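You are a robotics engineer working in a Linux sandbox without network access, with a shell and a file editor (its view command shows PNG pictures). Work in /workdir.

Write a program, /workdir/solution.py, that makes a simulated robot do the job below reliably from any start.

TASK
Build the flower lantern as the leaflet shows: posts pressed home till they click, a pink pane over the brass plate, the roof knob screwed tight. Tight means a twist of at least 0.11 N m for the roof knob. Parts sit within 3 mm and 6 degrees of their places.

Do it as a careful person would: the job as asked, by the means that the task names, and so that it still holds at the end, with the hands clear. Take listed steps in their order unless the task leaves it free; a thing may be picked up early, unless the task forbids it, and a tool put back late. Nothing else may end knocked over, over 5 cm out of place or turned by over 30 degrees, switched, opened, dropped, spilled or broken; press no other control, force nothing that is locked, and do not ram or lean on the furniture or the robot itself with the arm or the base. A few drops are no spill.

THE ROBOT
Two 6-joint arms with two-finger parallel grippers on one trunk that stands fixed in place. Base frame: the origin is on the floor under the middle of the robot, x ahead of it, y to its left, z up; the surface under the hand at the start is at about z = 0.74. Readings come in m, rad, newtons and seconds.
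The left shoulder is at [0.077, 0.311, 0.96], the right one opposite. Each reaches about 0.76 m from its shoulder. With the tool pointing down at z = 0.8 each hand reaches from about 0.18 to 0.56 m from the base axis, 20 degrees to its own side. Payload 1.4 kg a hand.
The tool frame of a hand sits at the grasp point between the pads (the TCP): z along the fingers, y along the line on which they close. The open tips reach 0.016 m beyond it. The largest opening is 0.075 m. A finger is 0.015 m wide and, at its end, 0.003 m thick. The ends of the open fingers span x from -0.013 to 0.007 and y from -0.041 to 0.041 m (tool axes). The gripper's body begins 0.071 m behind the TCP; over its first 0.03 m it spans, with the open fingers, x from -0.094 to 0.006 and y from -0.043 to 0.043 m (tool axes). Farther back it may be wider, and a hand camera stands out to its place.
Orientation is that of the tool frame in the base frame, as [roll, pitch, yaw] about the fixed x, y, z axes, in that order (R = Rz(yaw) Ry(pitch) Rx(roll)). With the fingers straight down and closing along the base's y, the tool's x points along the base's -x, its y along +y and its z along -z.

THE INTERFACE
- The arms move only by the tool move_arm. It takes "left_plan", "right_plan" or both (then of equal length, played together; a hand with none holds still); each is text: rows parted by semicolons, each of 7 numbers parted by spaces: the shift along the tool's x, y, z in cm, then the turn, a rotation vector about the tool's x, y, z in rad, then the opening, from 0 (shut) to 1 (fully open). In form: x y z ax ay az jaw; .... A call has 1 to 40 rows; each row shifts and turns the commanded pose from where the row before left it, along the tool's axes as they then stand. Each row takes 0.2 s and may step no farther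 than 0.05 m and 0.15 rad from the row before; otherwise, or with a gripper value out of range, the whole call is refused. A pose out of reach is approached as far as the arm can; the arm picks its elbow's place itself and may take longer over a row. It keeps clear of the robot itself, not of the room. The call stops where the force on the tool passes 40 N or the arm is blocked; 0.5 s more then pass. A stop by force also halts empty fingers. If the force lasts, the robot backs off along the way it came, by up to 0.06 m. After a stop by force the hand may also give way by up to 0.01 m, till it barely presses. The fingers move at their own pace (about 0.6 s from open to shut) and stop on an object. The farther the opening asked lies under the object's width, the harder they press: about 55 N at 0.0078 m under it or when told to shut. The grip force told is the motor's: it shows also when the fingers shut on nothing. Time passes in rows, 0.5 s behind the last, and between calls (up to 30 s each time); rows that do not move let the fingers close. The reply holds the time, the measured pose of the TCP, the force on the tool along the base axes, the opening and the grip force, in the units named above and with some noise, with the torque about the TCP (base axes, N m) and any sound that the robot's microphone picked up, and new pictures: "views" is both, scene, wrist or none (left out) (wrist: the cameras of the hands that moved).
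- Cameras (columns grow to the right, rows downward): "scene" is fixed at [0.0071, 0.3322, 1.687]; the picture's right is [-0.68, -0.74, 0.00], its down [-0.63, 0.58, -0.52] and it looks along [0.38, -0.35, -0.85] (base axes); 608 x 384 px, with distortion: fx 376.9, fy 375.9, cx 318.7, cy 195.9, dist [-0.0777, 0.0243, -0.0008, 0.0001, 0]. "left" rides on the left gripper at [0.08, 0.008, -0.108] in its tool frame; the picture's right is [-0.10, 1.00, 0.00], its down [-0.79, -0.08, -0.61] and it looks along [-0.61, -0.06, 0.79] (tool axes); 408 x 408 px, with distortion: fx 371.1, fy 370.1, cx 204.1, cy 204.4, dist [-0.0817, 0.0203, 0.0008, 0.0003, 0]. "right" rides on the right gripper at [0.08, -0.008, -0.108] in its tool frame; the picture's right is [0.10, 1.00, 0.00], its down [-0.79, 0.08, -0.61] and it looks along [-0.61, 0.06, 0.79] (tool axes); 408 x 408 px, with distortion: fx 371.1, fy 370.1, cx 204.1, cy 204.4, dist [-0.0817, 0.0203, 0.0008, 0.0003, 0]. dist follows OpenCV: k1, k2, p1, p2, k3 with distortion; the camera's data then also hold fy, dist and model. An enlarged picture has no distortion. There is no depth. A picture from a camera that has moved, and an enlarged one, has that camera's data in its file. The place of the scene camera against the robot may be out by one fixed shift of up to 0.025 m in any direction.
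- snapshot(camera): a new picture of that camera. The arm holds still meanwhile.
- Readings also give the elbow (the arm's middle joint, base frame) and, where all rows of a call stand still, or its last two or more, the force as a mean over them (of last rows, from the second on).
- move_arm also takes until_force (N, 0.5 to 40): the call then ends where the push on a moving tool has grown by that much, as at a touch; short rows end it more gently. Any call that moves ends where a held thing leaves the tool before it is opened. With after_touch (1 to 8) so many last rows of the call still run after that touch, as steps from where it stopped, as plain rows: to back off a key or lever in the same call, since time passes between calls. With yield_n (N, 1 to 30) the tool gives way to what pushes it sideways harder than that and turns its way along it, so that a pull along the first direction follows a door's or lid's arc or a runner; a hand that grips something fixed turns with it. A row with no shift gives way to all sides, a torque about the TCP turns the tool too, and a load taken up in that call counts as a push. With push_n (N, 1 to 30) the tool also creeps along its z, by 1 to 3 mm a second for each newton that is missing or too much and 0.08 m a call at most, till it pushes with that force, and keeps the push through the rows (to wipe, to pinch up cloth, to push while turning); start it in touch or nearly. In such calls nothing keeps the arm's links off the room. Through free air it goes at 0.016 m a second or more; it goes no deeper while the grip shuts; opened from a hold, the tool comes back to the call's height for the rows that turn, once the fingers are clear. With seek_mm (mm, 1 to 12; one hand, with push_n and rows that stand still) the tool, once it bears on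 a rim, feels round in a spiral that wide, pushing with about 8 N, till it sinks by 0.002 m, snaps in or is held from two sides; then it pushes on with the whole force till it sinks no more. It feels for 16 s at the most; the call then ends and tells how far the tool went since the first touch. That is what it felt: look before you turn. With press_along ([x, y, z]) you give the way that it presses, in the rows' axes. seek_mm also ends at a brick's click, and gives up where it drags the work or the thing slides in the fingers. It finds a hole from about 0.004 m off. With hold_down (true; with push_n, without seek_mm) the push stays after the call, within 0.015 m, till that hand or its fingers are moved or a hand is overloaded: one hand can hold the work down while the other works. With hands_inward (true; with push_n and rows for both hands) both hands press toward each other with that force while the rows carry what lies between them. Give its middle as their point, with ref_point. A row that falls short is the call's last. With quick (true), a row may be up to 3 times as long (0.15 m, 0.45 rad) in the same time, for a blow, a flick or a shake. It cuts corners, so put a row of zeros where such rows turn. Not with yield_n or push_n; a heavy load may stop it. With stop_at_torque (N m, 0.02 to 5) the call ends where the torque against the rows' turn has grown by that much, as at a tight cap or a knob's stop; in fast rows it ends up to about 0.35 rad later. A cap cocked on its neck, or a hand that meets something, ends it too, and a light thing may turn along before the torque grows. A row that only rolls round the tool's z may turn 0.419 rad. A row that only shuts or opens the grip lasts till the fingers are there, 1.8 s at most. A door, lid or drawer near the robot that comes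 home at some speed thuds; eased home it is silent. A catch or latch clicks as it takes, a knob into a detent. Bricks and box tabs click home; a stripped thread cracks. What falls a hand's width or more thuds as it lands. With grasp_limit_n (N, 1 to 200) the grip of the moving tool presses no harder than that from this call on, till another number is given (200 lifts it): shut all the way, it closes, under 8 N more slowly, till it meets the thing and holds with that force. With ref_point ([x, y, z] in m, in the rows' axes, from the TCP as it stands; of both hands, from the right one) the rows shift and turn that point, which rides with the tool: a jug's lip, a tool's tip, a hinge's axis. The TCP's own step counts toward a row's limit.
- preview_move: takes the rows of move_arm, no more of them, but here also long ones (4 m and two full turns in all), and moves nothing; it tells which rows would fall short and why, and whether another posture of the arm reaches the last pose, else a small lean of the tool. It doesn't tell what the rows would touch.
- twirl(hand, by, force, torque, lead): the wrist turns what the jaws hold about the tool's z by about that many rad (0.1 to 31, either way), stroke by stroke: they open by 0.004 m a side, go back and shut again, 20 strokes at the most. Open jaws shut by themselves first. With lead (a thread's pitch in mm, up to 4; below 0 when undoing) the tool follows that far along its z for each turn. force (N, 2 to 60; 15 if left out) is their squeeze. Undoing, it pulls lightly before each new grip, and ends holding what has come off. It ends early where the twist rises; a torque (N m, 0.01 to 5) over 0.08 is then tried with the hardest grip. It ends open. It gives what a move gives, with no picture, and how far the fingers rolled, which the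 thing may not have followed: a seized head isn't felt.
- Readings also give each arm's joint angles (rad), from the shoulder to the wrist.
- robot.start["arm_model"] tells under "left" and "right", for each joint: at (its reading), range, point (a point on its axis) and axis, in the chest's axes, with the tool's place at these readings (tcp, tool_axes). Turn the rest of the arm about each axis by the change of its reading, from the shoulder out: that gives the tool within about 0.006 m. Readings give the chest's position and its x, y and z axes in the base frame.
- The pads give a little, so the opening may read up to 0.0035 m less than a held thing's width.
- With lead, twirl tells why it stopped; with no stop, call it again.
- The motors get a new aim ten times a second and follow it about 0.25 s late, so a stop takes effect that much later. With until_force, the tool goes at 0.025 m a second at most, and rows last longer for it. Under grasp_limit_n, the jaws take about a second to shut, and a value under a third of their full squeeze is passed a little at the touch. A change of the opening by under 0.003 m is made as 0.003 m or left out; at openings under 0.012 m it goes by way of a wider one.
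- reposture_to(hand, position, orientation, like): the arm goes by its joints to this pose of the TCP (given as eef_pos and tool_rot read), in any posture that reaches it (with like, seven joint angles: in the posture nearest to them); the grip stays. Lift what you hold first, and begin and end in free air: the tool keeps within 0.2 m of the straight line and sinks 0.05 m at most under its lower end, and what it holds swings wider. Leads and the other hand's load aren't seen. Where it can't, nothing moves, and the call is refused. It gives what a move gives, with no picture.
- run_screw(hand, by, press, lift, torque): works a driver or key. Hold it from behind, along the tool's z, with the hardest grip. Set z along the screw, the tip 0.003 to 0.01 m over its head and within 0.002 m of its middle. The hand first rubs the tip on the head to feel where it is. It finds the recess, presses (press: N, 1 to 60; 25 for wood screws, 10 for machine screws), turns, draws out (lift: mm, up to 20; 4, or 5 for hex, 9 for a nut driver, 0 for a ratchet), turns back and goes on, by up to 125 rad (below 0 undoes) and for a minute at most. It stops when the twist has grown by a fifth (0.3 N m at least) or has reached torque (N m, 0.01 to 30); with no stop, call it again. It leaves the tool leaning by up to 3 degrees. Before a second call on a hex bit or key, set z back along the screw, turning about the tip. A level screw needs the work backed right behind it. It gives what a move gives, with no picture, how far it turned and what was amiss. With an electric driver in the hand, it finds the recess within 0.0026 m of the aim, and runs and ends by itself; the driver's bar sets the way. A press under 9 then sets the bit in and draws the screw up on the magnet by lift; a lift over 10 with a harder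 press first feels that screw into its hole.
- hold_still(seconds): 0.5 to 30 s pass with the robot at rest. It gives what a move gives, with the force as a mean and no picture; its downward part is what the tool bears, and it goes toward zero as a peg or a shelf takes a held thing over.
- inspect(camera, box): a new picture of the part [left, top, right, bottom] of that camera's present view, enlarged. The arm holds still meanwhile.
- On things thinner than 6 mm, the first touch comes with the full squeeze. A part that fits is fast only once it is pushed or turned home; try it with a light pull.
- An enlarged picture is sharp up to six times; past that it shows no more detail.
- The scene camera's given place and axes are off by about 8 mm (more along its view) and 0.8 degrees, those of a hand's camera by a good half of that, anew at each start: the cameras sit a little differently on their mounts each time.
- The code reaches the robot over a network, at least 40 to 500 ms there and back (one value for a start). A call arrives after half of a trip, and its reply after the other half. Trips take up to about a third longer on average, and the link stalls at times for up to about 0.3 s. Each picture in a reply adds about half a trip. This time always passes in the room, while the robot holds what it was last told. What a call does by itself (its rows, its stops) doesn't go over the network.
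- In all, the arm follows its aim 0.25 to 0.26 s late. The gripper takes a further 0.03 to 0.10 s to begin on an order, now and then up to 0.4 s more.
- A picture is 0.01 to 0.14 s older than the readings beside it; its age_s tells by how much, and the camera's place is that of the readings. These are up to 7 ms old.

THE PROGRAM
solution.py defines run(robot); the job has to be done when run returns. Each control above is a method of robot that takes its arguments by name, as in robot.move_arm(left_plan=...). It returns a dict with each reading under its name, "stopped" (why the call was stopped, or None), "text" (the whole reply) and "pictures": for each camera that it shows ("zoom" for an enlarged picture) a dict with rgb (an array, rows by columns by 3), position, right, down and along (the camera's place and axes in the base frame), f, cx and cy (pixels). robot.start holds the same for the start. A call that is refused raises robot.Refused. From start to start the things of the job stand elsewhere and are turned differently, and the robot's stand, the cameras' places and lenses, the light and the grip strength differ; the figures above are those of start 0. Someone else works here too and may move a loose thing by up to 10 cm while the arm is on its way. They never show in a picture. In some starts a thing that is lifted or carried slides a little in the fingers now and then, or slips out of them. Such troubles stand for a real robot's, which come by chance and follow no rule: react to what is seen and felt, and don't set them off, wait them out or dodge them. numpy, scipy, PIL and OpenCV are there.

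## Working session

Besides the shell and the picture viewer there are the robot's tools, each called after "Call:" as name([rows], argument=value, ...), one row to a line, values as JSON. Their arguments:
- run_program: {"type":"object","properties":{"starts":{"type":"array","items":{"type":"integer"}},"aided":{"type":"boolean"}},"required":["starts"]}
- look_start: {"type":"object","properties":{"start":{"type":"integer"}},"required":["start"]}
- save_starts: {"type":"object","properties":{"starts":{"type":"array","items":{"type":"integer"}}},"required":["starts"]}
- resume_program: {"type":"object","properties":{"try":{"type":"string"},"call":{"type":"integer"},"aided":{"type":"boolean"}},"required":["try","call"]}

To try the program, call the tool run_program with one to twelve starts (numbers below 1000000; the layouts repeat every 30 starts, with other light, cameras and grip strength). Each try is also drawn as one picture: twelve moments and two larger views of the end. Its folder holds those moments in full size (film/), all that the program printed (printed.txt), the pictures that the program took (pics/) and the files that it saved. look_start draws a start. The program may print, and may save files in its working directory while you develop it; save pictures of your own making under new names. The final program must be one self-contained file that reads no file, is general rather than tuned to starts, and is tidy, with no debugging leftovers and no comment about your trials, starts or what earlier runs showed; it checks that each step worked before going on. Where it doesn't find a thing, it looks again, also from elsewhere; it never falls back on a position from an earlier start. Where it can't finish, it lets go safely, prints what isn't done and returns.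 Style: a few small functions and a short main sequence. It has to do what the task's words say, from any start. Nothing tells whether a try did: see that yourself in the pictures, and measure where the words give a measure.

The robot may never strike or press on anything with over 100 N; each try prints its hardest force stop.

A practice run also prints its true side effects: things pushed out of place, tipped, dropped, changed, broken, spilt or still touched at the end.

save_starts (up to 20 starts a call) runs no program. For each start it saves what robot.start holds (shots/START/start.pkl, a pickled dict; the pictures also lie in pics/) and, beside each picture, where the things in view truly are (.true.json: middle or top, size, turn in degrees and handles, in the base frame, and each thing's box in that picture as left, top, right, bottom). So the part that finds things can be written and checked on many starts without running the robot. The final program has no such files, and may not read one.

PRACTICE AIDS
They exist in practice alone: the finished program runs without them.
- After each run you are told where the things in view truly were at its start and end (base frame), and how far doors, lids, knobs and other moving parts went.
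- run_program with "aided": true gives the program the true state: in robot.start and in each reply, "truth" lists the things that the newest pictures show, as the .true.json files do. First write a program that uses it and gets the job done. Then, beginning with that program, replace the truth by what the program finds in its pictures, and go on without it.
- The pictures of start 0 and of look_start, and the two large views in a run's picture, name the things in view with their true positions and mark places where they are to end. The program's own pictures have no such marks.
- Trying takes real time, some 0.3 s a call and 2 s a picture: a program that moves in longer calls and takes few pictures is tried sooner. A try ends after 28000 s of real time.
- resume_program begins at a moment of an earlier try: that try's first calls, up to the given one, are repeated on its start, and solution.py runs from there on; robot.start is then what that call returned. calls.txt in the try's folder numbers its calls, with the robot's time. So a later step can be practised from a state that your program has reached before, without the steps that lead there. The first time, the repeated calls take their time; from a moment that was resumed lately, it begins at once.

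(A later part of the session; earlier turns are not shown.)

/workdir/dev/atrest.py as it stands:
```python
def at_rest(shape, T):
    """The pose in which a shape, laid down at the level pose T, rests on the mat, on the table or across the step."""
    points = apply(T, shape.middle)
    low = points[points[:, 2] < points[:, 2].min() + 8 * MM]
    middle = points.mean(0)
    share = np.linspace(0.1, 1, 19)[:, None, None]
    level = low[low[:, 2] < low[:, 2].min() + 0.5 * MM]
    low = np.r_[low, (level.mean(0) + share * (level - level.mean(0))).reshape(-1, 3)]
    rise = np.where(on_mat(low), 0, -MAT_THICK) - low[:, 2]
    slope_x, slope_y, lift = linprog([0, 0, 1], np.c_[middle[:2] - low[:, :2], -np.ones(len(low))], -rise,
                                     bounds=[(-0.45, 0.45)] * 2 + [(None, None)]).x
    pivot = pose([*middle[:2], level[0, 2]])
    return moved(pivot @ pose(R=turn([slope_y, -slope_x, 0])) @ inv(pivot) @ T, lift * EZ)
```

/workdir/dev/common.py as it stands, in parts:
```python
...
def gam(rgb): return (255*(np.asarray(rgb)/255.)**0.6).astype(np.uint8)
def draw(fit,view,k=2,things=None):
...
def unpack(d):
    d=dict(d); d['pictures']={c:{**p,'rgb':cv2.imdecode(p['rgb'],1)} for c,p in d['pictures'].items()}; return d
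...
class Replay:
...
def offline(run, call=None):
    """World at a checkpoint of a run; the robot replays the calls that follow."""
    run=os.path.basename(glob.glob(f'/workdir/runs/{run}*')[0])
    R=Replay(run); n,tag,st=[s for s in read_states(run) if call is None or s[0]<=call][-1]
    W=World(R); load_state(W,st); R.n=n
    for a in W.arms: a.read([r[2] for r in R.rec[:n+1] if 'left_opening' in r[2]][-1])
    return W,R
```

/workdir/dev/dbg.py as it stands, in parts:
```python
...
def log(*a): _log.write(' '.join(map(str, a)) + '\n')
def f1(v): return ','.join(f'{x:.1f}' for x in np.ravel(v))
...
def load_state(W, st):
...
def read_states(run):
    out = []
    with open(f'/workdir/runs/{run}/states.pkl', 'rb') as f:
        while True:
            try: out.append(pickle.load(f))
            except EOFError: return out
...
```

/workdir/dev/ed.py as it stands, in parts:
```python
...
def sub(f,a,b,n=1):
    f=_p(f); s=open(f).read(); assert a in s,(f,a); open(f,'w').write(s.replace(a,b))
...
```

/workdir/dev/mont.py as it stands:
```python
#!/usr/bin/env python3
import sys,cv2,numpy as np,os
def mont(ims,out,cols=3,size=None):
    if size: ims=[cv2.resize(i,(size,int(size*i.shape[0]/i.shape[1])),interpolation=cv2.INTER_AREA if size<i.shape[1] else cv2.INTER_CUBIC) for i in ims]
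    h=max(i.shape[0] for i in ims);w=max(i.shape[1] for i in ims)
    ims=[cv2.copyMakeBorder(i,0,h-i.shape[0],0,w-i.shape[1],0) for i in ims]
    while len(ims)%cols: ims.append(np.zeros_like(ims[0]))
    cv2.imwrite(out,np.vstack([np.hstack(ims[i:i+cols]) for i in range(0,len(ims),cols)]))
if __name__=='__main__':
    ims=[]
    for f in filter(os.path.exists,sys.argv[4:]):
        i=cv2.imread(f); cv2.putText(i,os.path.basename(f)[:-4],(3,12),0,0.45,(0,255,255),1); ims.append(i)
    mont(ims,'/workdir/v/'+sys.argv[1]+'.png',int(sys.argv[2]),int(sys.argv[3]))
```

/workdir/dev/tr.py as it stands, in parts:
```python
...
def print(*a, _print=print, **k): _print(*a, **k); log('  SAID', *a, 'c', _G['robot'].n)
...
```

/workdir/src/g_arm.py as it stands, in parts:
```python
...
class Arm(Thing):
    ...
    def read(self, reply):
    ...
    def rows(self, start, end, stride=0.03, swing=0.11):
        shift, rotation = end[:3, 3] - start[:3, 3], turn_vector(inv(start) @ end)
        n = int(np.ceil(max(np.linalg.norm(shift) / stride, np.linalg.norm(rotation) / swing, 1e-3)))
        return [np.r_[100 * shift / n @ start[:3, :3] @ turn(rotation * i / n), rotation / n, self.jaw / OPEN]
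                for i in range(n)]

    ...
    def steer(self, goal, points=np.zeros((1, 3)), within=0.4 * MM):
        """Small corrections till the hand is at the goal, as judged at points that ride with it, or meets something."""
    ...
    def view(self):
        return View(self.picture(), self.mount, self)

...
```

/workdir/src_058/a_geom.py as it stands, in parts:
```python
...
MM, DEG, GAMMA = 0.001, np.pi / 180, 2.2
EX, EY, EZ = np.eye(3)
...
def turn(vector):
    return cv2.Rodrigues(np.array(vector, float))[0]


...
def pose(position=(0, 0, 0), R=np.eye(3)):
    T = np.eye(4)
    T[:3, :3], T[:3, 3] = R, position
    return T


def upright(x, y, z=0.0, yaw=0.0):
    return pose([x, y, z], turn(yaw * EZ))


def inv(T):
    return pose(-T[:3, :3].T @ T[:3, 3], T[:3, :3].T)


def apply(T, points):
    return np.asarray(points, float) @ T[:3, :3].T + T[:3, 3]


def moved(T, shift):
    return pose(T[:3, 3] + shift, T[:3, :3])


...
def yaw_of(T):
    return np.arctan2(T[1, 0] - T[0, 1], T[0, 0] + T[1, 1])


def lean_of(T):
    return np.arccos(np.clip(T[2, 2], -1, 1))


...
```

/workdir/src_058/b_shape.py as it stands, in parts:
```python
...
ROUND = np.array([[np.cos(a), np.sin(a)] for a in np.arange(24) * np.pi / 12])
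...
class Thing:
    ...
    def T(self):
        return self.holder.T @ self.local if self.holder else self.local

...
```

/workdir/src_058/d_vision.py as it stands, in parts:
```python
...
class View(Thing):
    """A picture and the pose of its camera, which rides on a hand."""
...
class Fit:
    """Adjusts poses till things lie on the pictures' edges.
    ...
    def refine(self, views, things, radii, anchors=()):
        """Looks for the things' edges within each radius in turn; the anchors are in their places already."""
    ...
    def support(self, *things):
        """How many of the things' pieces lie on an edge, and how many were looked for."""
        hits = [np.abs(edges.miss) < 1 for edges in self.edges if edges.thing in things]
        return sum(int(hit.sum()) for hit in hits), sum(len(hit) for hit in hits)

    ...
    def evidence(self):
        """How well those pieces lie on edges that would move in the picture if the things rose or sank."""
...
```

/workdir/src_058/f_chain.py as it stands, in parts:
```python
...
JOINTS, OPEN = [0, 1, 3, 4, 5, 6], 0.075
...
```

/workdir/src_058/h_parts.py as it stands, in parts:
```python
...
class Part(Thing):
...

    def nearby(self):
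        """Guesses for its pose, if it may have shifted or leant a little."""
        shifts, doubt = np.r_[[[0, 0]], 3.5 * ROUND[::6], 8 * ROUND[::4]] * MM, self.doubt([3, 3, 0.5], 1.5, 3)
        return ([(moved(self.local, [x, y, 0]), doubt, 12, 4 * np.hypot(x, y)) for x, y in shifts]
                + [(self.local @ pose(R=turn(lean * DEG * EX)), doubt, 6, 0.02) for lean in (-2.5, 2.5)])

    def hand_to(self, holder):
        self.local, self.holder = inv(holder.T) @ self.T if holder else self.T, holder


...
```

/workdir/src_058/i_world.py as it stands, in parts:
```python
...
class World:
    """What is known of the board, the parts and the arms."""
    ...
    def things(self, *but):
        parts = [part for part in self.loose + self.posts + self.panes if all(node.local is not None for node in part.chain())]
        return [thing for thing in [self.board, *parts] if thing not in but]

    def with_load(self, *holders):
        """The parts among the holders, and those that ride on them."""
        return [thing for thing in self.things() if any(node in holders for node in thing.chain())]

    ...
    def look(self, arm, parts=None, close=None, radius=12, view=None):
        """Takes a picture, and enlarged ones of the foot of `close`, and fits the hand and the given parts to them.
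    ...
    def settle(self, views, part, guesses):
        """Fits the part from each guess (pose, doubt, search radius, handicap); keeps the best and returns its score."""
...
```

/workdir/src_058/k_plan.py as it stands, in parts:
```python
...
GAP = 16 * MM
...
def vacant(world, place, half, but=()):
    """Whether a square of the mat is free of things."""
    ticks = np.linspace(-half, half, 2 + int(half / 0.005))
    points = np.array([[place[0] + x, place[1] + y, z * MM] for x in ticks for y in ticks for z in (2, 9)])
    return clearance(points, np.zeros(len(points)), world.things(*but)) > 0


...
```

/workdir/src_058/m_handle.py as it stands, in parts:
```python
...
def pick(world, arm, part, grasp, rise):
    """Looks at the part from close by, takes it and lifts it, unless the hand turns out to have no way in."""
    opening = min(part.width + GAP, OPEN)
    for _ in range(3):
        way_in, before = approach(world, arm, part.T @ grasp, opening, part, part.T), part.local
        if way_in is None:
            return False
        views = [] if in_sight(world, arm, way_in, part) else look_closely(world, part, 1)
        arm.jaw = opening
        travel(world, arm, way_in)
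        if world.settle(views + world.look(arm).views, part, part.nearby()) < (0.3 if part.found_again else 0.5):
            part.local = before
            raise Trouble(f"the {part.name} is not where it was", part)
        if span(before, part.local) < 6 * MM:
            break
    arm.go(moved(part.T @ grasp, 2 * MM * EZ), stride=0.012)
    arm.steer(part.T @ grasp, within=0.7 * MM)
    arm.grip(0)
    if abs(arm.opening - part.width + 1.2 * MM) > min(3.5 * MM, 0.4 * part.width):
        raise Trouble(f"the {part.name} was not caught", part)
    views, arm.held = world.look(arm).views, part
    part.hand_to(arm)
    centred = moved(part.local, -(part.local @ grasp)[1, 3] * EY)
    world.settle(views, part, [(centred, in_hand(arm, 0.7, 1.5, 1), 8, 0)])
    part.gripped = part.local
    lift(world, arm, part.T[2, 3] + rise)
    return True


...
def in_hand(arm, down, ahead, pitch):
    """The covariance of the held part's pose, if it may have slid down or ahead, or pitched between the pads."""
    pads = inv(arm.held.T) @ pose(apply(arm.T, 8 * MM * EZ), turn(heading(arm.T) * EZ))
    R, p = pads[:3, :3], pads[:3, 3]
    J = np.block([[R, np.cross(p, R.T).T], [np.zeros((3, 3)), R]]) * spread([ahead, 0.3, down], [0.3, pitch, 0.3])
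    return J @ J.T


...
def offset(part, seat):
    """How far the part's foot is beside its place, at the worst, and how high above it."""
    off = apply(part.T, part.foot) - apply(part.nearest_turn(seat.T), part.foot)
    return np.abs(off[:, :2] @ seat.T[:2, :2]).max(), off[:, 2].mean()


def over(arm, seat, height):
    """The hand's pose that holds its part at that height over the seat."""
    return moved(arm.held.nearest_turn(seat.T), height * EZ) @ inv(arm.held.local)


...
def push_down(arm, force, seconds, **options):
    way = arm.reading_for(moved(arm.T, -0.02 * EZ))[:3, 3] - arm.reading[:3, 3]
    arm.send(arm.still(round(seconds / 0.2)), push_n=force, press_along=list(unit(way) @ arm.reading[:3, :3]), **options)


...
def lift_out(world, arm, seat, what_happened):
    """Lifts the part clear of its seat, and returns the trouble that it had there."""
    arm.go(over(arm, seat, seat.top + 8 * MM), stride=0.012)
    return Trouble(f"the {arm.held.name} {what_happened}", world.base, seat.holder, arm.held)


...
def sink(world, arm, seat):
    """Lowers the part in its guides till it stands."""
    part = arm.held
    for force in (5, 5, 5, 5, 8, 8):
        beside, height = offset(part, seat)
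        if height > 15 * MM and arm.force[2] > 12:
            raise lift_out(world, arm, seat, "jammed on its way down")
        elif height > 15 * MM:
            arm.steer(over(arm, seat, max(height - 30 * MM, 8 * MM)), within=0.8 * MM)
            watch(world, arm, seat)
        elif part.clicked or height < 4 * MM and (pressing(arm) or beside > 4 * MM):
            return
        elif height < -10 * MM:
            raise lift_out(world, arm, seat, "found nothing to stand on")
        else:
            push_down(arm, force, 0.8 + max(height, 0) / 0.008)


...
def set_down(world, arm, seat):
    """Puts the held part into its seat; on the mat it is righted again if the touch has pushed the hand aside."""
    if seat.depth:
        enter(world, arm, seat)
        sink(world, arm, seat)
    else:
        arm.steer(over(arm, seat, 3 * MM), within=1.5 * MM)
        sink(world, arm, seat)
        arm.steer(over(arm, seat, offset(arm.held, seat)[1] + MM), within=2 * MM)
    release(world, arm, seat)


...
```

```bash
cd /workdir/dev; cat > t85.py <<'E'
from common import *
W,R=offline('058_start473',308); print(R.n)
arm=W.arms[1]; part=W.posts[2]
print([ (p.T[:3,3]/MM) for p in W.posts])
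views, arm.held = W.look(arm).views, part
part.hand_to(arm)
W.settle(views, part, [(part.local, in_hand(arm, 0.7, 1.5, 1), 8, 0)])
part.gripped=part.local
ims=[gam(views[0].rgb)[...,::-1]]
ims=[draw(Fit({part:in_hand(arm,.1,.1,.1)},W.things()).refine(views,[part],(2.5,)),views[0])]
for c in (311,313,315):
    arm.read(R.rec[c-1][2]); view=View(unpack(R.rec[c][2])['pictures']['right'],arm.mount,arm)
    before=part.gripped; rows=[]
    for slide in np.arange(-3,50,1.5):
        part.local=moved(before,-slide*MM*arm.T[2,:3])
        fit=Fit({part:in_hand(arm,1,1.2,.6)},W.things()).refine([view],[part],(6,2.5))
        rows.append((slide,fit.evidence(),*fit.support(part)))
        if slide==0 or (c==311 and slide==15): ims.append(draw(fit,view))
    print(c,' '.join('%.0f:%.1f(%d/%d)'%r for r in rows))
    part.local=before
    if c==311: ims.append(cv2.resize(gam(view.rgb)[...,::-1],None,fx=2,fy=2,interpolation=cv2.INTER_CUBIC))
mont(ims,'/workdir/v/a.png',3,600)
E
python3 t85.py
```

```text
308
[array([ -80.06, -114.06,   14.04]), array([-80.2 , -24.02,  14.07]), array([-61.09, 130.69,   0.26]), array([ 60., 330.,   0.])]
311 -3:-1.3(52/107) -2:-1.9(63/107) 0:1.0(72/107) 2:0.2(72/107) 3:-0.9(63/107) 4:1.0(64/107) 6:0.2(67/107) 8:0.6(67/107) 9:1.5(64/107) 10:1.7(65/107) 12:1.5(60/109) 14:1.1(59/109) 15:1.5(67/110) 16:1.2(66/110) 18:-3.7(60/110) 20:-4.4(58/110) 21:-4.6(56/110) 22:-2.5(64/105) 24:-1.5(64/103) 26:-1.6(66/103) 27:-1.7(60/103) 28:-1.9(55/103) 30:-1.1(60/103) 32:-1.2(62/103) 33:-2.7(55/98) 34:-2.4(51/97) 36:-1.2(52/98) 38:-0.9(50/97) 39:-1.4(54/97) 40:-3.2(46/92) 42:-2.9(44/92) 44:-2.9(42/92) 45:-3.2(42/92) 46:-3.2(46/92) 48:-3.3(43/89) 50:-3.2(41/85)
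313 -3:-1.9(63/107) -2:-5.3(54/107) 0:-0.5(69/107) 2:-0.4(65/107) 3:1.6(64/107) 4:-0.1(59/107) 6:1.8(65/107) 8:1.6(63/107) 9:1.0(65/107) 10:-4.5(60/107) 12:-3.0(62/109) 14:-4.6(63/110) 15:-4.3(66/110) 16:-4.5(61/110) 18:-3.8(60/110) 20:-4.9(58/110) 21:-3.7(65/110) 22:-4.2(64/110) 24:-4.0(62/110) 26:-3.2(62/110) 27:-3.2(60/110) 28:-2.2(64/110) 30:2.3(70/110) 32:3.4(74/110) 33:2.4(65/109) 34:2.9(69/109) 36:2.1(64/109) 38:2.3(63/109) 39:-3.8(51/107) 40:-4.6(55/107) 42:-4.6(50/107) 44:-4.2(54/107) 45:-1.8(54/103) 46:-3.4(54/100) 48:-3.2(51/99) 50:-3.1(43/98)
315 -3:-1.3(66/107) -2:-4.3(60/107) 0:-0.9(69/107) 2:-0.9(64/107) 3:1.3(61/107) 4:1.1(61/107) 6:-0.3(61/107) 8:0.6(62/107) 9:-4.6(58/107) 10:-4.7(56/107) 12:-3.6(66/107) 14:-5.7(55/109) 15:-0.4(63/110) 16:-0.8(67/110) 18:-0.5(62/110) 20:0.4(61/110) 21:-0.1(62/110) 22:-0.4(62/110) 24:-3.5(59/110) 26:-2.4(64/110) 27:-2.9(58/110) 28:-3.3(58/110) 30:-3.3(59/110) 32:-3.0(61/110) 33:-3.6(58/109) 34:-3.7(55/109) 36:-3.6(55/109) 38:-3.0(57/108) 39:-4.5(52/107) 40:-4.8(48/107) 42:-0.2(51/106) 44:-0.7(53/106) 45:-0.1(55/107) 46:-0.7(54/105) 48:-2.7(49/101) 50:-3.0(43/98)
```

View /workdir/v/a.png

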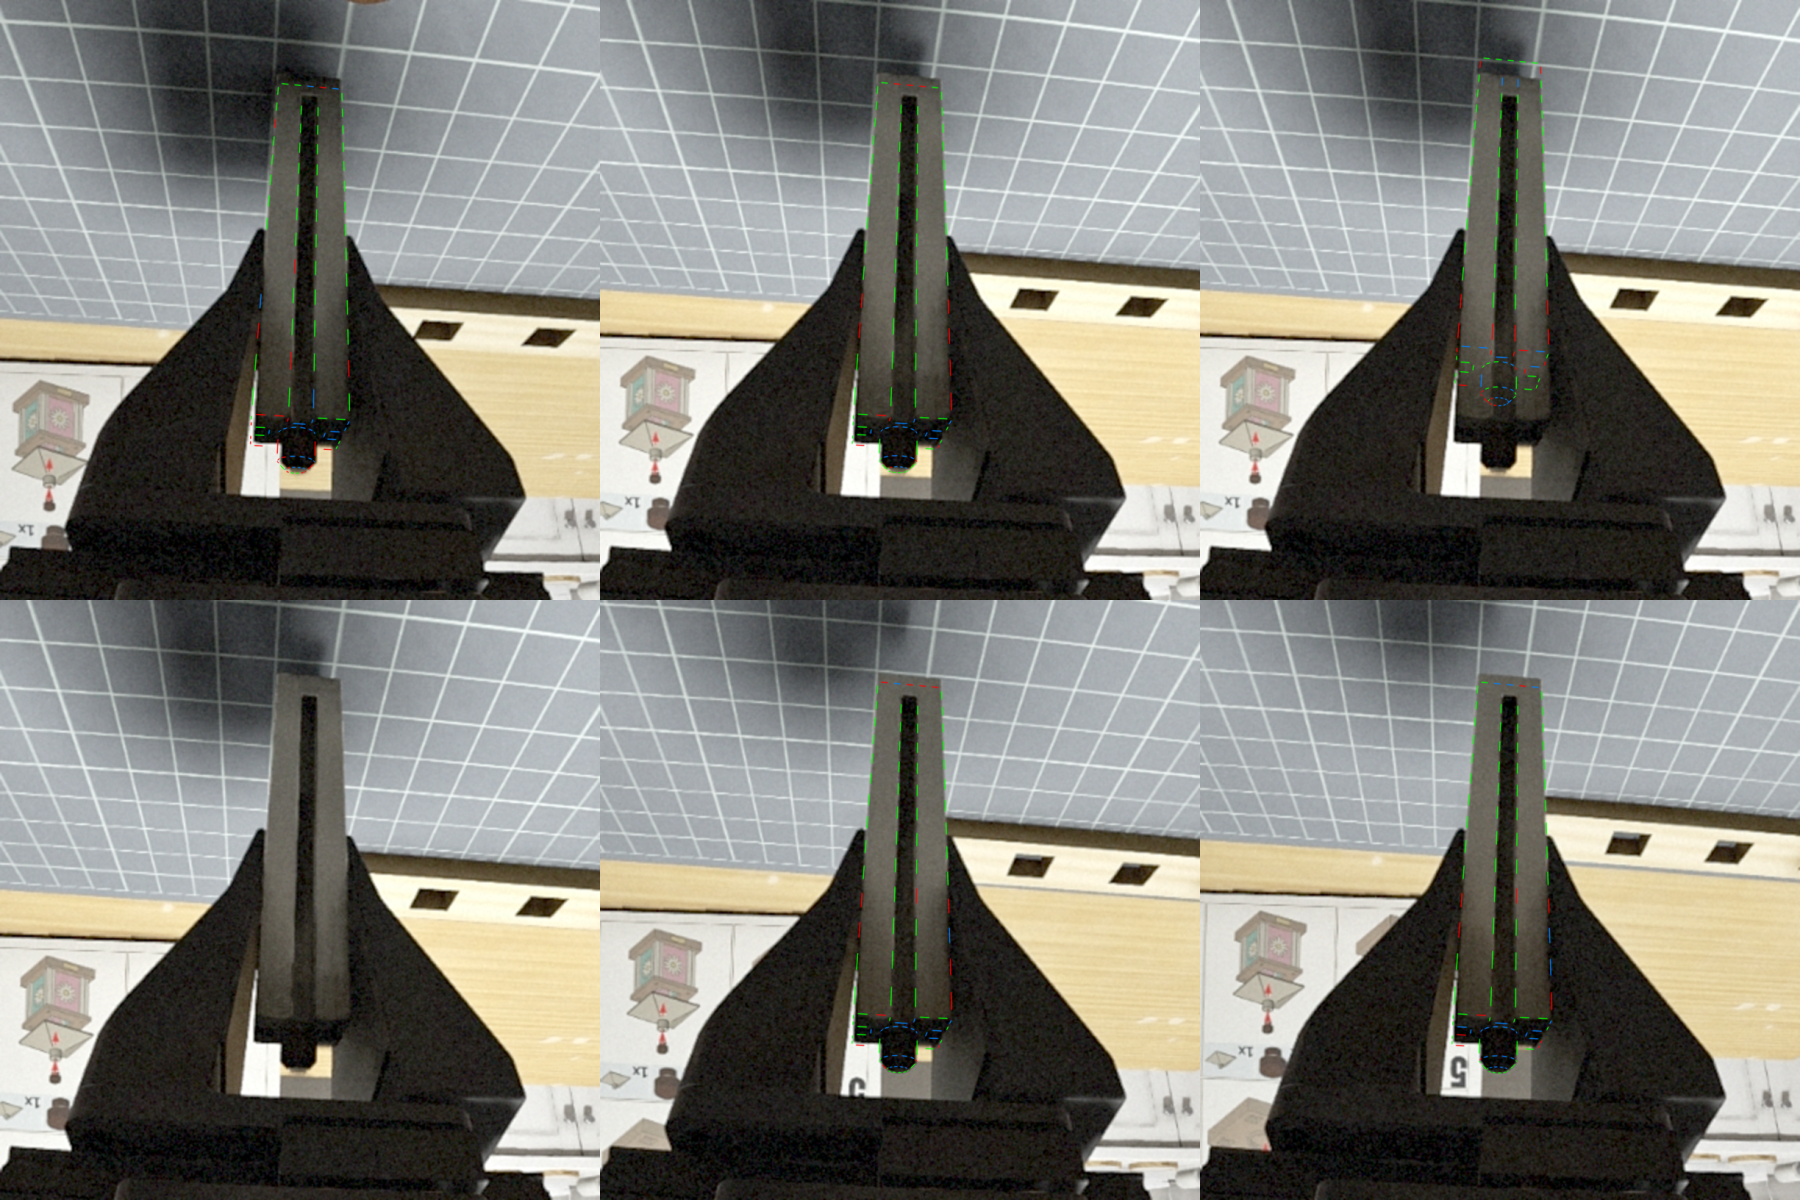

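```bash
cd /workdir; grep -n "MAT_MIDDLE\b.*=\|MAT_THICK.*=" src/*.py; cat src/a_geom.py; sed -n 1,151p src/c_kit.py
```

```text
src/c_kit.py:5:MAT_MIDDLE, MAT_HALF, MAT_THICK = np.array([-45, 0]) * MM, np.array([150, 380]) * MM, 8 * MM
src/c_kit.py:16:    s.solid(SQUARE * MAT_HALF / MM, [(1, -8), (1, 0)], MAT_MIDDLE / MM, piece=15)
src/l_find.py:79:    table = np.stack(np.meshgrid(*wider, [-MAT_THICK], indexing="ij"), -1)
"""Builds the flower lantern: cup and candle, posts, panes, frame, roof and knob, in the leaflet's order.

The hands' cameras fit the known shapes of the mat and the parts to the edges in their pictures. That tells where
each hand truly is, where the parts lie, and how a held part sits in the fingers. Each step is checked by sight,
touch or sound; after a trouble, the parts in doubt are looked for anew and the step is taken again.
The main sequence is STEPS, at the end of the file.
"""
import math
from contextlib import suppress
from functools import cache
from itertools import product, zip_longest

import cv2
import numpy as np
from scipy.linalg import block_diag
from scipy.ndimage import gaussian_filter1d
from scipy.spatial import ConvexHull
from scipy.spatial.transform import Rotation

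MM, DEG, GAMMA = 0.001, np.pi / 180, 2.2
EX, EY, EZ = np.eye(3)


class Trouble(Exception):
    """A step did not work. The parts given with the reason may not be where they were thought to be."""

    def __init__(self, reason, *parts):
        super().__init__(reason)
        self.parts = parts


class NoWay(Trouble):
    """No arm can make a move."""


# ---------------------------------------------------------------- geometry

def turn(vector):
    return cv2.Rodrigues(np.array(vector, float))[0]


def turn_vector(R):
    return Rotation.from_matrix(R[:3, :3]).as_rotvec()


def pose(position=(0, 0, 0), R=np.eye(3)):
    T = np.eye(4)
    T[:3, :3], T[:3, 3] = R, position
    return T


def upright(x, y, z=0.0, yaw=0.0):
    return pose([x, y, z], turn(yaw * EZ))


def inv(T):
    return pose(-T[:3, :3].T @ T[:3, 3], T[:3, :3].T)


def apply(T, points):
    return np.asarray(points, float) @ T[:3, :3].T + T[:3, 3]


def moved(T, shift):
    return pose(T[:3, 3] + shift, T[:3, :3])


def nudge(step):
    """The pose of a small step: three shifts, then a rotation vector."""
    return pose(step[:3], turn(step[3:]))


def step_of(T):
    return np.r_[T[:3, 3], turn_vector(T)]


def unit(v):
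    return v / np.maximum(np.linalg.norm(v, axis=-1, keepdims=True), 1e-12)


def spread(shift_mm, turn_deg):
    return np.r_[np.broadcast_to(shift_mm, 3) * MM, np.broadcast_to(turn_deg, 3) * DEG]


def yaw_of(T):
    return np.arctan2(T[1, 0] - T[0, 1], T[0, 0] + T[1, 1])


def lean_of(T):
    return np.arccos(np.clip(T[2, 2], -1, 1))


def wrap(angle, period):
    return (angle + period / 2) % period - period / 2


# The board's frame has its origin on the mat, midway between the two racks, x away from the robot.
GRID, GRID_START = 20 * MM, np.array([-185.15, -360.15]) * MM
MAT_MIDDLE, MAT_HALF, MAT_THICK = np.array([-45, 0]) * MM, np.array([150, 380]) * MM, 8 * MM
DECK, PITCH = 24 * MM, 45 * MM


def board_shape():
    s = Shape()
    for i in range(15):
        for j in range(37):
            corner = np.r_[GRID_START / MM + [20 * i, 20 * j], 0.1]
            for way in [EX] * (i < 14) + [EY] * (j < 36):
                s.line(corner + 3 * way, corner + 17 * way, kind=RULING, piece=20)
    s.solid(SQUARE * MAT_HALF / MM, [(1, -8), (1, 0)], MAT_MIDDLE / MM, piece=15)
    s.solid(SQUARE * [20, 112], [(1, 0), (1, 14)], (60, 240), piece=9)
    s.solid(SQUARE * [48, 108], [(1, 0), (1, 17.7)], (43.2, -240.2), piece=9)
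    return s.done()


def base_shape():
    s = Shape()
    s.solid(SQUARE, [(65.8, 0), (65.8, 24)])
    for corner in SQUARE * PITCH / MM:
        s.hole(SQUARE, 10.75, 24, corner, piece=4)
    s.surface(ROUND, [(40, 24), (28.1, 24), (28.1, 30.2), (22.7, 30.2), (22.7, 24)], piece=9)
    s.block(ROUND, (28.1, 24), (28.1, 30))
    return s.done()


def cup_shape():
    s = Shape()
    s.solid(ROUND, [(20, 0), (22, 2), (22, 20)], piece=9)
    s.hole(ROUND, 20.2, 20)
    return s.done()


def candle_shape():
    s = Shape()
    s.solid(ROUND, [(16.5, 0), (18, 1.5), (18, 44)], piece=9)
    s.solid(ROUND[::3], [(2.2, 45), (3.8, 51), (1.2, 61)], piece=9)
    return s.done()


def post_shape():
    s = Shape()
    for quarter in range(4):
        R = turn(quarter * np.pi / 2 * EZ)
        top = np.array([[9.9, -9.9, 110], [9.9, -2.5, 110], [6, -2.5, 110], [6, 2.5, 110], [9.9, 2.5, 110],
                        [9.9, 9.9, 110]]) @ R.T
        for a, b in zip(top, top[1:]):
            s.line(a, b, EZ, unit(np.cross(b - a, EZ)), piece=4)
        for corner, face, low in ((top[1], EX, 10), (top[4], EX, 10), (top[5], EY, 2)):
            s.line([*corner[:2], low], corner, R @ EX, R @ face, piece=8)
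        s.line(top[0] - 108 * EZ, top[5] - 108 * EZ, R @ EX, -EZ, piece=4)
    s.block(SQUARE, (9.9, 0), (9.9, 110))
    s.solid(ROUND[::2], [(4, 110), (4, 116.2), (2.3, 118)])
    return s.done()


def pane_shape():
    s = Shape()
    s.solid(SQUARE * [38, 1.5], [(1, 0), (1, 98)])
    return s.done()


def frame_shape():
    s = Shape()
    s.surface(SQUARE, [(32, 0), (60.8, 0), (60.8, 11), (32, 11), (32, 0), (60.8, 0)])
    for corner in SQUARE * PITCH / MM:
        s.hole(ROUND[::2], 5.2, 11, corner)
    for half, middle in (([14.4, 60.8], [46.4, 0]), ([60.8, 14.4], [0, 46.4])):
        for side in (-1, 1):
            s.block(SQUARE * half, (1, 0), (1, 11), side * np.array(middle))
    return s.done()


def roof_shape():
    s = Shape()
    s.solid(SQUARE, [(31, 0), (31, 7)], piece=15)
    s.solid(SQUARE, [(65.8, 7), (65.8, 11), (17, 41.8)])
    s.solid(ROUND, [(13.9, 41.8), (13.9, 61.6)])
    s.solid(ROUND[::2], [(3, 61.6), (3, 68.3), (2, 70)])
    return s.done()


def knob_shape():
    s = Shape()
    s.solid(ROUND, [(9, 0), (9, 10), (14, 12.3), (14, 23.7), (8.5, 28)], piece=4, smooth=True)
    s.hole(ROUND[::2], 3.5, 0, face=-EZ)
    return s.done()


def room_shape():
    """The table, and a leaning wall where the leaflet stands."""
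    s = Shape()
    s.block(SQUARE, (2000, -100), (2000, -8))
    s.hull([[x, y, z] for x, z in ((172, -8), (245, 265), (400, -8), (400, 265)) for y in (-450, 450)])
    return s.done()


def stand_shape():
    """The robot's own stand and shoulders, in the robot's frame, with the margin that its arms keep from them."""
    s = Shape()
    s.block(SQUARE * [163, 500], (1, 600), (1, 857))
    s.block(SQUARE * [120, 380], (1, 857), (1, 1000))
    return s.done()


# Along a finger: height in the tool's z, the x of its sloping edge, and its thickness.
FINGER = np.array([(16, -8, 3), (-11, -31, 7.5), (-36, -54, 18), (-60, -94, 30), (-66, -94, 30)])


def finger_outline():
    """The open fingers' outline as their own camera sees it, in the tool's frame."""
    s, toward = Shape(), unit(EX - EZ)
    for side in (-1, 1):
        corners = np.array([[7, 55.4, -36], [7, 44.9, -10.7], [7, 40.2, 16], [7, 37.5, 16], [-6.8, 37.75, 16],
                            [-43.3, 39.5, -26]]) * [1, side, 1]
        for a, b in zip(corners, corners[1:]):
            s.line(a, b, toward, toward, piece=3.5)
    return s.done()


def hand_shape(opening):
    """The hand as blocks that hide things, a little larger than it is."""
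    s = Shape()
    for side in (-1, 1):
        for levels in zip(FINGER, FINGER[1:]):
            s.hull([[x, side * (opening / MM / 2 + y), z + 1.5] for z, back, thick in levels
                    for x in (8.5, back - 2) for y in (-z / 28, thick + 2)])
    s.block(SQUARE * [54, 57], (1, -101), (1, -63.5), (-44, 0))
    s.block(SQUARE, (34, -260), (34, -101), (-44, 0))
    return s.done()


def hand_balls():
    """Balls that cover the shut hand: x, y, z, radius, and the side to which the ball goes as the hand opens."""
    balls = []
    for z in np.r_[16:-12:-4, -12:-61:-8]:
        back, thick = (np.interp(-z, -FINGER[:, 0], FINGER[:, i]) for i in (1, 2))
        balls += [[x, side * y, z, 0, side] for x in np.linspace(7, back, int((7 - back) / 7) + 2)
                  for y in (0, thick) for side in (-1, 1)]
    balls += [[x, y, z, 17, 0] for x in np.linspace(-84, -4, 6) for y in np.linspace(-42, 42, 6) for z in (-75, -95)]
    balls += [[-44, 0, z, 38, 0] for z in range(-125, -226, -25)]
    balls += [[x, 0, -116, 12, 0] for x in range(0, 71, 14)] + [[87, 0, -117, 26, 0]]
    return np.array(balls) * [MM, MM, MM, MM, 1]


HAND_BALLS = hand_balls()
```

```bash
cd /workdir/dev; python3 - <<'E'
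from ed import *
sub('h_parts.py','''    def nearby(self):
        """Guesses for its pose, if it may have shifted or leant a little."""
        shifts, doubt = np.r_[[[0, 0]], 3.5 * ROUND[::6], 8 * ROUND[::4]] * MM, self.doubt([3, 3, 0.5], 1.5, 3)
        return ([(moved(self.local, [x, y, 0]), doubt, 12, 4 * np.hypot(x, y)) for x, y in shifts]
                + [(self.local @ pose(R=turn(lean * DEG * EX)), doubt, 6, 0.02) for lean in (-2.5, 2.5)])
''','''    def nearby(self, alone=False):
        """Guesses for its pose, if it may have shifted or leant a little. Alone on the mat, it stands level."""
        level = alone and lean_of(self.T) < 3 * DEG and abs(self.T[2, 3]) < 2 * MM
        local = upright(*self.T[:2, 3], 0, yaw_of(self.T)) if level else self.local
        shifts, doubt = np.r_[[[0, 0]], 3.5 * ROUND[::6], 8 * ROUND[::4]] * MM, self.doubt([3, 3, 0.5], 0.3 if level else 1.5, 3)
        return ([(moved(local, [x, y, 0]), doubt, 12, 4 * np.hypot(x, y)) for x, y in shifts]
                + [(local @ pose(R=turn(lean * DEG * EX)), doubt, 6, 0.02) for lean in (-2.5, 2.5)])
''')
sub('m_handle.py','''        if world.settle(views + world.look(arm).views, part, part.nearby()) < (0.3 if part.found_again else 0.5):
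''','''        guesses = part.nearby(alone=vacant(world, part.T[:2, 3], 0.015, world.with_load(part)))
        if world.settle(views + world.look(arm).views, part, guesses) < (0.3 if part.found_again else 0.5):
''')
sub('m_handle.py','''        elif height < -10 * MM:
            raise lift_out(world, arm, seat, "found nothing to stand on")
        else:
            push_down(arm, force, 0.8 + max(height, 0) / 0.008)
''','''        elif height < -10 * MM and seat.depth:
            raise lift_out(world, arm, seat, "found nothing to stand on")
        else:
            push_down(arm, force, 0.8 + (max(height, 0) if seat.depth else abs(height)) / 0.008)
''')
sub('m_handle.py','''        arm.steer(over(arm, seat, offset(arm.held, seat)[1] + MM), within=2 * MM)
''','''        arm.held.local = inv(arm.T) @ moved(arm.held.T, -offset(arm.held, seat)[1] * EZ)
        arm.steer(over(arm, seat, MM), within=2 * MM)
''')
E
cat > t86.py <<'E'
"""t86.py RUN...: picks of parts alone on the mat, old and new guesses"""
from common import *
import re
def tr(r):
    c=r.get('truth'); return [] if not c else c['things'] if isinstance(c,dict) else c
for run in sys.argv[1:]:
    run=os.path.basename(run)
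    R=Replay(run); states={}
    for n,tag,st in read_states(run):
        if tag=='look': states.setdefault(n,st)
    L=open(f'/workdir/runs/{run}/log.txt').read().split('\n'); W=World(R)
    for i,l in enumerate(L[:-1]):
        m=re.match(r'  n(\d+) pick (\w)',l); m2=re.match(r'  settled (\w+)',L[i+1])
        if not(m and m2): continue
        c=int(m[1]); load_state(W,states[c])
        for a in W.arms: a.read([r[2] for r in R.rec[:c+1] if 'left_opening' in r[2]][-1])
        arm=W.arms[m[2]=='r']; part=min([p for p in W.things() if p.name==m2[1]],key=lambda p:math.dist(p.T[:3,3],arm.T[:3,3]))
        if not (vacant(W,part.T[:2,3],.015,W.with_load(part)) and lean_of(part.T)<3*DEG and abs(part.T[2,3])<2*MM): continue
        R.n=c; views=W.look(arm).views; b=part.local; out=[]
        ts=[np.array(t['centre']) for t in tr(R.rec[c+1][2]) if part.name in t['name']]
        for alone in (0,1):
            part.local=b; s=W.settle(views,part,part.nearby(alone)); mid=apply(part.T,part.centre)+[.493,0,.748]
            out.append((s,lean_of(part.T)/DEG,part.T[:3,3]/MM))
        print(run[9:],c,part.name,'old %.2f lean %.1f'%out[0][:2],'new %.2f lean %.1f'%out[1][:2],'diff',f1(out[1][2]-out[0][2]),'!!' if out[1][0]<out[0][0]-.08 or out[0][1]>1 else '',flush=True)
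E
(python3 t86.py ../runs/058_start47* > /tmp/o1.txt 2>&1 &  python3 t86.py ../runs/058_start45* ../runs/058_start46* > /tmp/o2.txt 2>&1; wait); cat /tmp/o1.txt /tmp/o2.txt | wc -l; grep -h '!!\|Error' /tmp/o1.txt /tmp/o2.txt; grep "473" /tmp/o1.txt
```

```text
95
471 98 knob old 0.72 lean 1.0 new 0.60 lean 2.5 diff -0.4,-1.0,0.5 !!
471 644 knob old 0.66 lean 2.4 new 0.63 lean 0.0 diff -0.8,-0.5,0.4 !!
471 646 knob old 0.72 lean 2.5 new 0.62 lean 0.0 diff -0.8,-0.5,0.4 !!
473 58 cup old 0.52 lean 1.0 new 0.43 lean 0.0 diff -2.4,-0.0,0.3 !!
473 301 post old 0.94 lean 1.7 new 0.89 lean 0.0 diff -3.2,-0.1,-0.2 !!
473 305 post old 0.92 lean 1.7 new 0.89 lean 0.1 diff -3.2,-0.2,-0.2 !!
475 102 knob old 0.80 lean 1.6 new 0.65 lean 0.0 diff -0.5,-0.5,0.3 !!
475 579 knob old 0.81 lean 2.1 new 0.83 lean 2.5 diff 0.1,-0.0,0.0 !!
479 655 knob old 0.76 lean 2.5 new 0.76 lean 2.5 diff -0.1,-0.0,0.0 !!
453 114 knob old 0.86 lean 1.3 new 0.71 lean 0.0 diff -0.6,-0.2,0.4 !!
456 661 knob old 0.87 lean 2.2 new 0.86 lean 2.5 diff 0.0,0.1,0.0 !!
459 599 knob old 0.78 lean 2.3 new 0.81 lean 2.5 diff 0.0,-0.1,-0.0 !!
465 589 knob old 0.66 lean 2.2 new 0.66 lean 2.5 diff 0.0,0.1,0.0 !!
467 582 knob old 0.98 lean 2.3 new 0.98 lean 2.5 diff -0.1,-0.0,0.0 !!
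473 56 cup old 0.51 lean 0.5 new 0.50 lean 0.1 diff 0.0,0.1,0.0 
473 58 cup old 0.52 lean 1.0 new 0.43 lean 0.0 diff -2.4,-0.0,0.3 !!
473 77 cup old 0.71 lean 0.2 new 0.73 lean 0.0 diff 0.2,0.2,-0.3 
473 99 candle old 0.71 lean 0.9 new 0.69 lean 0.2 diff -0.2,-0.4,0.0 
473 116 candle old 0.74 lean 0.3 new 0.73 lean 0.1 diff 0.0,-0.1,-0.0 
473 137 knob old 0.85 lean 0.3 new 0.84 lean 2.5 diff -0.0,0.8,0.1 
473 153 base old 0.89 lean 0.2 new 0.89 lean 0.1 diff -0.0,-0.0,0.1 
473 188 post old 0.94 lean 0.4 new 0.92 lean 0.1 diff 0.7,0.1,-0.2 
473 301 post old 0.94 lean 1.7 new 0.89 lean 0.0 diff -3.2,-0.1,-0.2 !!
473 303 post old 0.94 lean 0.3 new 0.95 lean 0.1 diff 0.6,0.0,-0.1 
473 305 post old 0.92 lean 1.7 new 0.89 lean 0.1 diff -3.2,-0.2,-0.2 !!
```

```bash
cd /workdir/dev; python3 - <<'E'
from ed import *
sub('h_parts.py','''    def nearby(self, alone=False):
        """Guesses for its pose, if it may have shifted or leant a little. Alone on the mat, it stands level."""
        level = alone and lean_of(self.T) < 3 * DEG and abs(self.T[2, 3]) < 2 * MM
        local''','''    def nearby(self, level=False):
        """Guesses for its pose, if it may have shifted and, unless it stands level on the mat, leant a little."""
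        local''')
sub('m_handle.py','''        guesses = part.nearby(alone=vacant(world, part.T[:2, 3], 0.015, world.with_load(part)))
        if world.settle(views + world.look(arm).views, part, guesses) < (0.3 if part.found_again else 0.5):
''','''        if world.settle(views + world.look(arm).views, part, part.nearby(level)) < (0.3 if part.found_again else 0.5):
''')
sub('m_handle.py','''    opening = min(part.width + GAP, OPEN)
    for _ in range(3):
''','''    opening = min(part.width + GAP, OPEN)
    level = (part in world.posts and lean_of(part.T) < 3 * DEG and part.T[2, 3] < 2 * MM
             and vacant(world, part.T[:2, 3], 0.015, [part]))
    for _ in range(3):
''')
E
./sm 058_start456; ./sm 058_start471
```

```text
#finding c0 
  located base lead 1.00 1.00 14 .1,0,11.8 lean .1 yaw 0
  located roof lead .48 1.18 14 -163.0,-290.0,30.7 lean 0 yaw -6.0
  located roof lead .17 .87 17 -163.0,-290.1,30.8 lean .1 yaw -6.0
  located frame lead .73 1.43 17 -114.2,364.1,5.6 lean .5 yaw -7.7
  located frame lead .64 1.34 20 -114.2,364.0,5.7 lean .4 yaw -7.6
  located candle lead .61 .50 20 -181.1,219.9,22.2 lean .1 yaw 0
  located candle lead .43 .54 23 -181.0,219.8,21.8 lean .3 yaw 0
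  located cup lead .63 .23 23 -64.1,-146.9,9.7 lean .5 yaw 0
  located knob lead 1.01 .46 23 -145.1,-118.9,13.5 lean .4 yaw 0
  located roof lead .00 .70 33 -83.2,-267.2,31.0 lean .1 yaw -6.3
  located roof lead .09 .79 36 -83.2,-267.2,31.0 lean .1 yaw -6.3
  SAID Trying again, as the roof was not found. c 83
#finding c83 
  located base lead 1.00 1.00 14 .1,0,11.8 lean .1 yaw 0
  located roof lead .41 1.11 14 -83.2,-267.2,30.8 lean 0 yaw -6.3
  located frame lead .80 1.50 14 -114.2,364.1,5.6 lean .5 yaw -7.6
  located frame lead .77 1.47 17 -114.2,363.9,5.7 lean .3 yaw -7.6
  located candle lead 1.01 .50 17 -181.1,219.9,22.1 lean .3 yaw 0
  located candle lead .80 .57 20 -181.0,219.8,21.9 lean .3 yaw 0
  located cup lead .88 .23 20 -64.1,-146.9,9.8 lean .9 yaw 0
  located knob lead .98 .39 20 -145.1,-118.9,13.5 lean .6 yaw 0
#cup c127 [r0] cup;[l10.0] cand;
#setting c188 [l10.0][l10.0]
    c215 {} stopped in row 5 (left hand): the held thing left the tool
  SAID Trying again, as the base slipped out of the fingers. c 215
  FIND ['base'] c 215
  located base lead 1.00 1.00 3 -3.7,1.1,11.7 lean .6 yaw .1
#setting c223 [r10.0] base;
#posts c246 [l20.0] post;[r15.0](snap)[l10.0] post;[r15.0](snap)[l10.0] post;[r15.0](snap)[l10.0]
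    c407 {'push_n': 5, 'seek_mm': 4} the left tool went since the first touch: [0, -.0002, -.0001] post;[r15.0](snap)
#panes c428 [r10.0] pane;[r10.0] pane;[r10.0] pane;[r10.0] pane;
#frame c600 [l10.0] fram;[r10.0] roof;
#knob c660 [r0]
    c759 {'stop_at_torque': .14} stopped in row 18 (right hand): the torque grew by the amount asked
    c766 {'stop_at_torque': .21} stopped in row 8 (right hand): the torque grew by the amount asked
  SAID The lantern is built. c 770
END c 772 cpu 502 real 2984

#finding c0 
  located base lead 1.00 1.00 14 .1,0,11.8 lean .1 yaw 0
  located roof lead .27 1.02 14 -146.1,-305.8,31.3 lean .2 yaw -21.1
  located roof lead .30 1.06 17 -146.0,-305.8,31.1 lean .2 yaw -21.1
  located frame lead .71 1.50 17 -51.9,274.8,5.2 lean .1 yaw 22.4
  located candle lead .88 .53 17 -112.1,-114.0,21.9 lean .5 yaw 0
  located cup lead .85 .32 17 -125.9,98.1,9.7 lean 1.1 yaw 0
  located knob lead .89 .35 17 -128.0,29.1,13.6 lean .8 yaw 0
#cup c43 [r10.0] cup;[r10.0] cand;
#setting c97 [r10.0][r10.0] base;
#posts c137 [l*30.0][r20.0] post;[r15.0](snap)[l20.0] post;[r15.0](snap)[l30.0] post;[r15.0](snap)[l10.0] post;[r15.0](snap)
#panes c353 [r10.0] pane;[r10.0] pane;[r10.0] pane;[r10.0] pane;
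#frame c544 [l20.0] fram;[r10.0] roof;
#knob c616 [r0]
  SAID Trying again, as the knob is not where it was. c 618
  FIND ['knob'] c 618
  located knob lead .61 .27 3 -167.4,240.6,13.4 lean 63.2 yaw 94.3
#knob c627 [l*30.0][r0]
    c673 {'push_n': 5, 'seek_mm': 4} the right tool went since the first touch: [-.0012, .0004, -.0015]
    c675 {'stop_at_torque': .14} stopped in row 20 (right hand): the force on the tool passed its limit at 40 N (the readings are from after the stop)
    c763 {'stop_at_torque': .14} stopped in row 39 (right hand): the torque grew by the amount asked
    c771 {'stop_at_torque': .21} stopped in row 9 (right hand): the torque grew by the amount asked
  SAID The lantern is built. c 775
END c 777 cpu 271 real 2552
```

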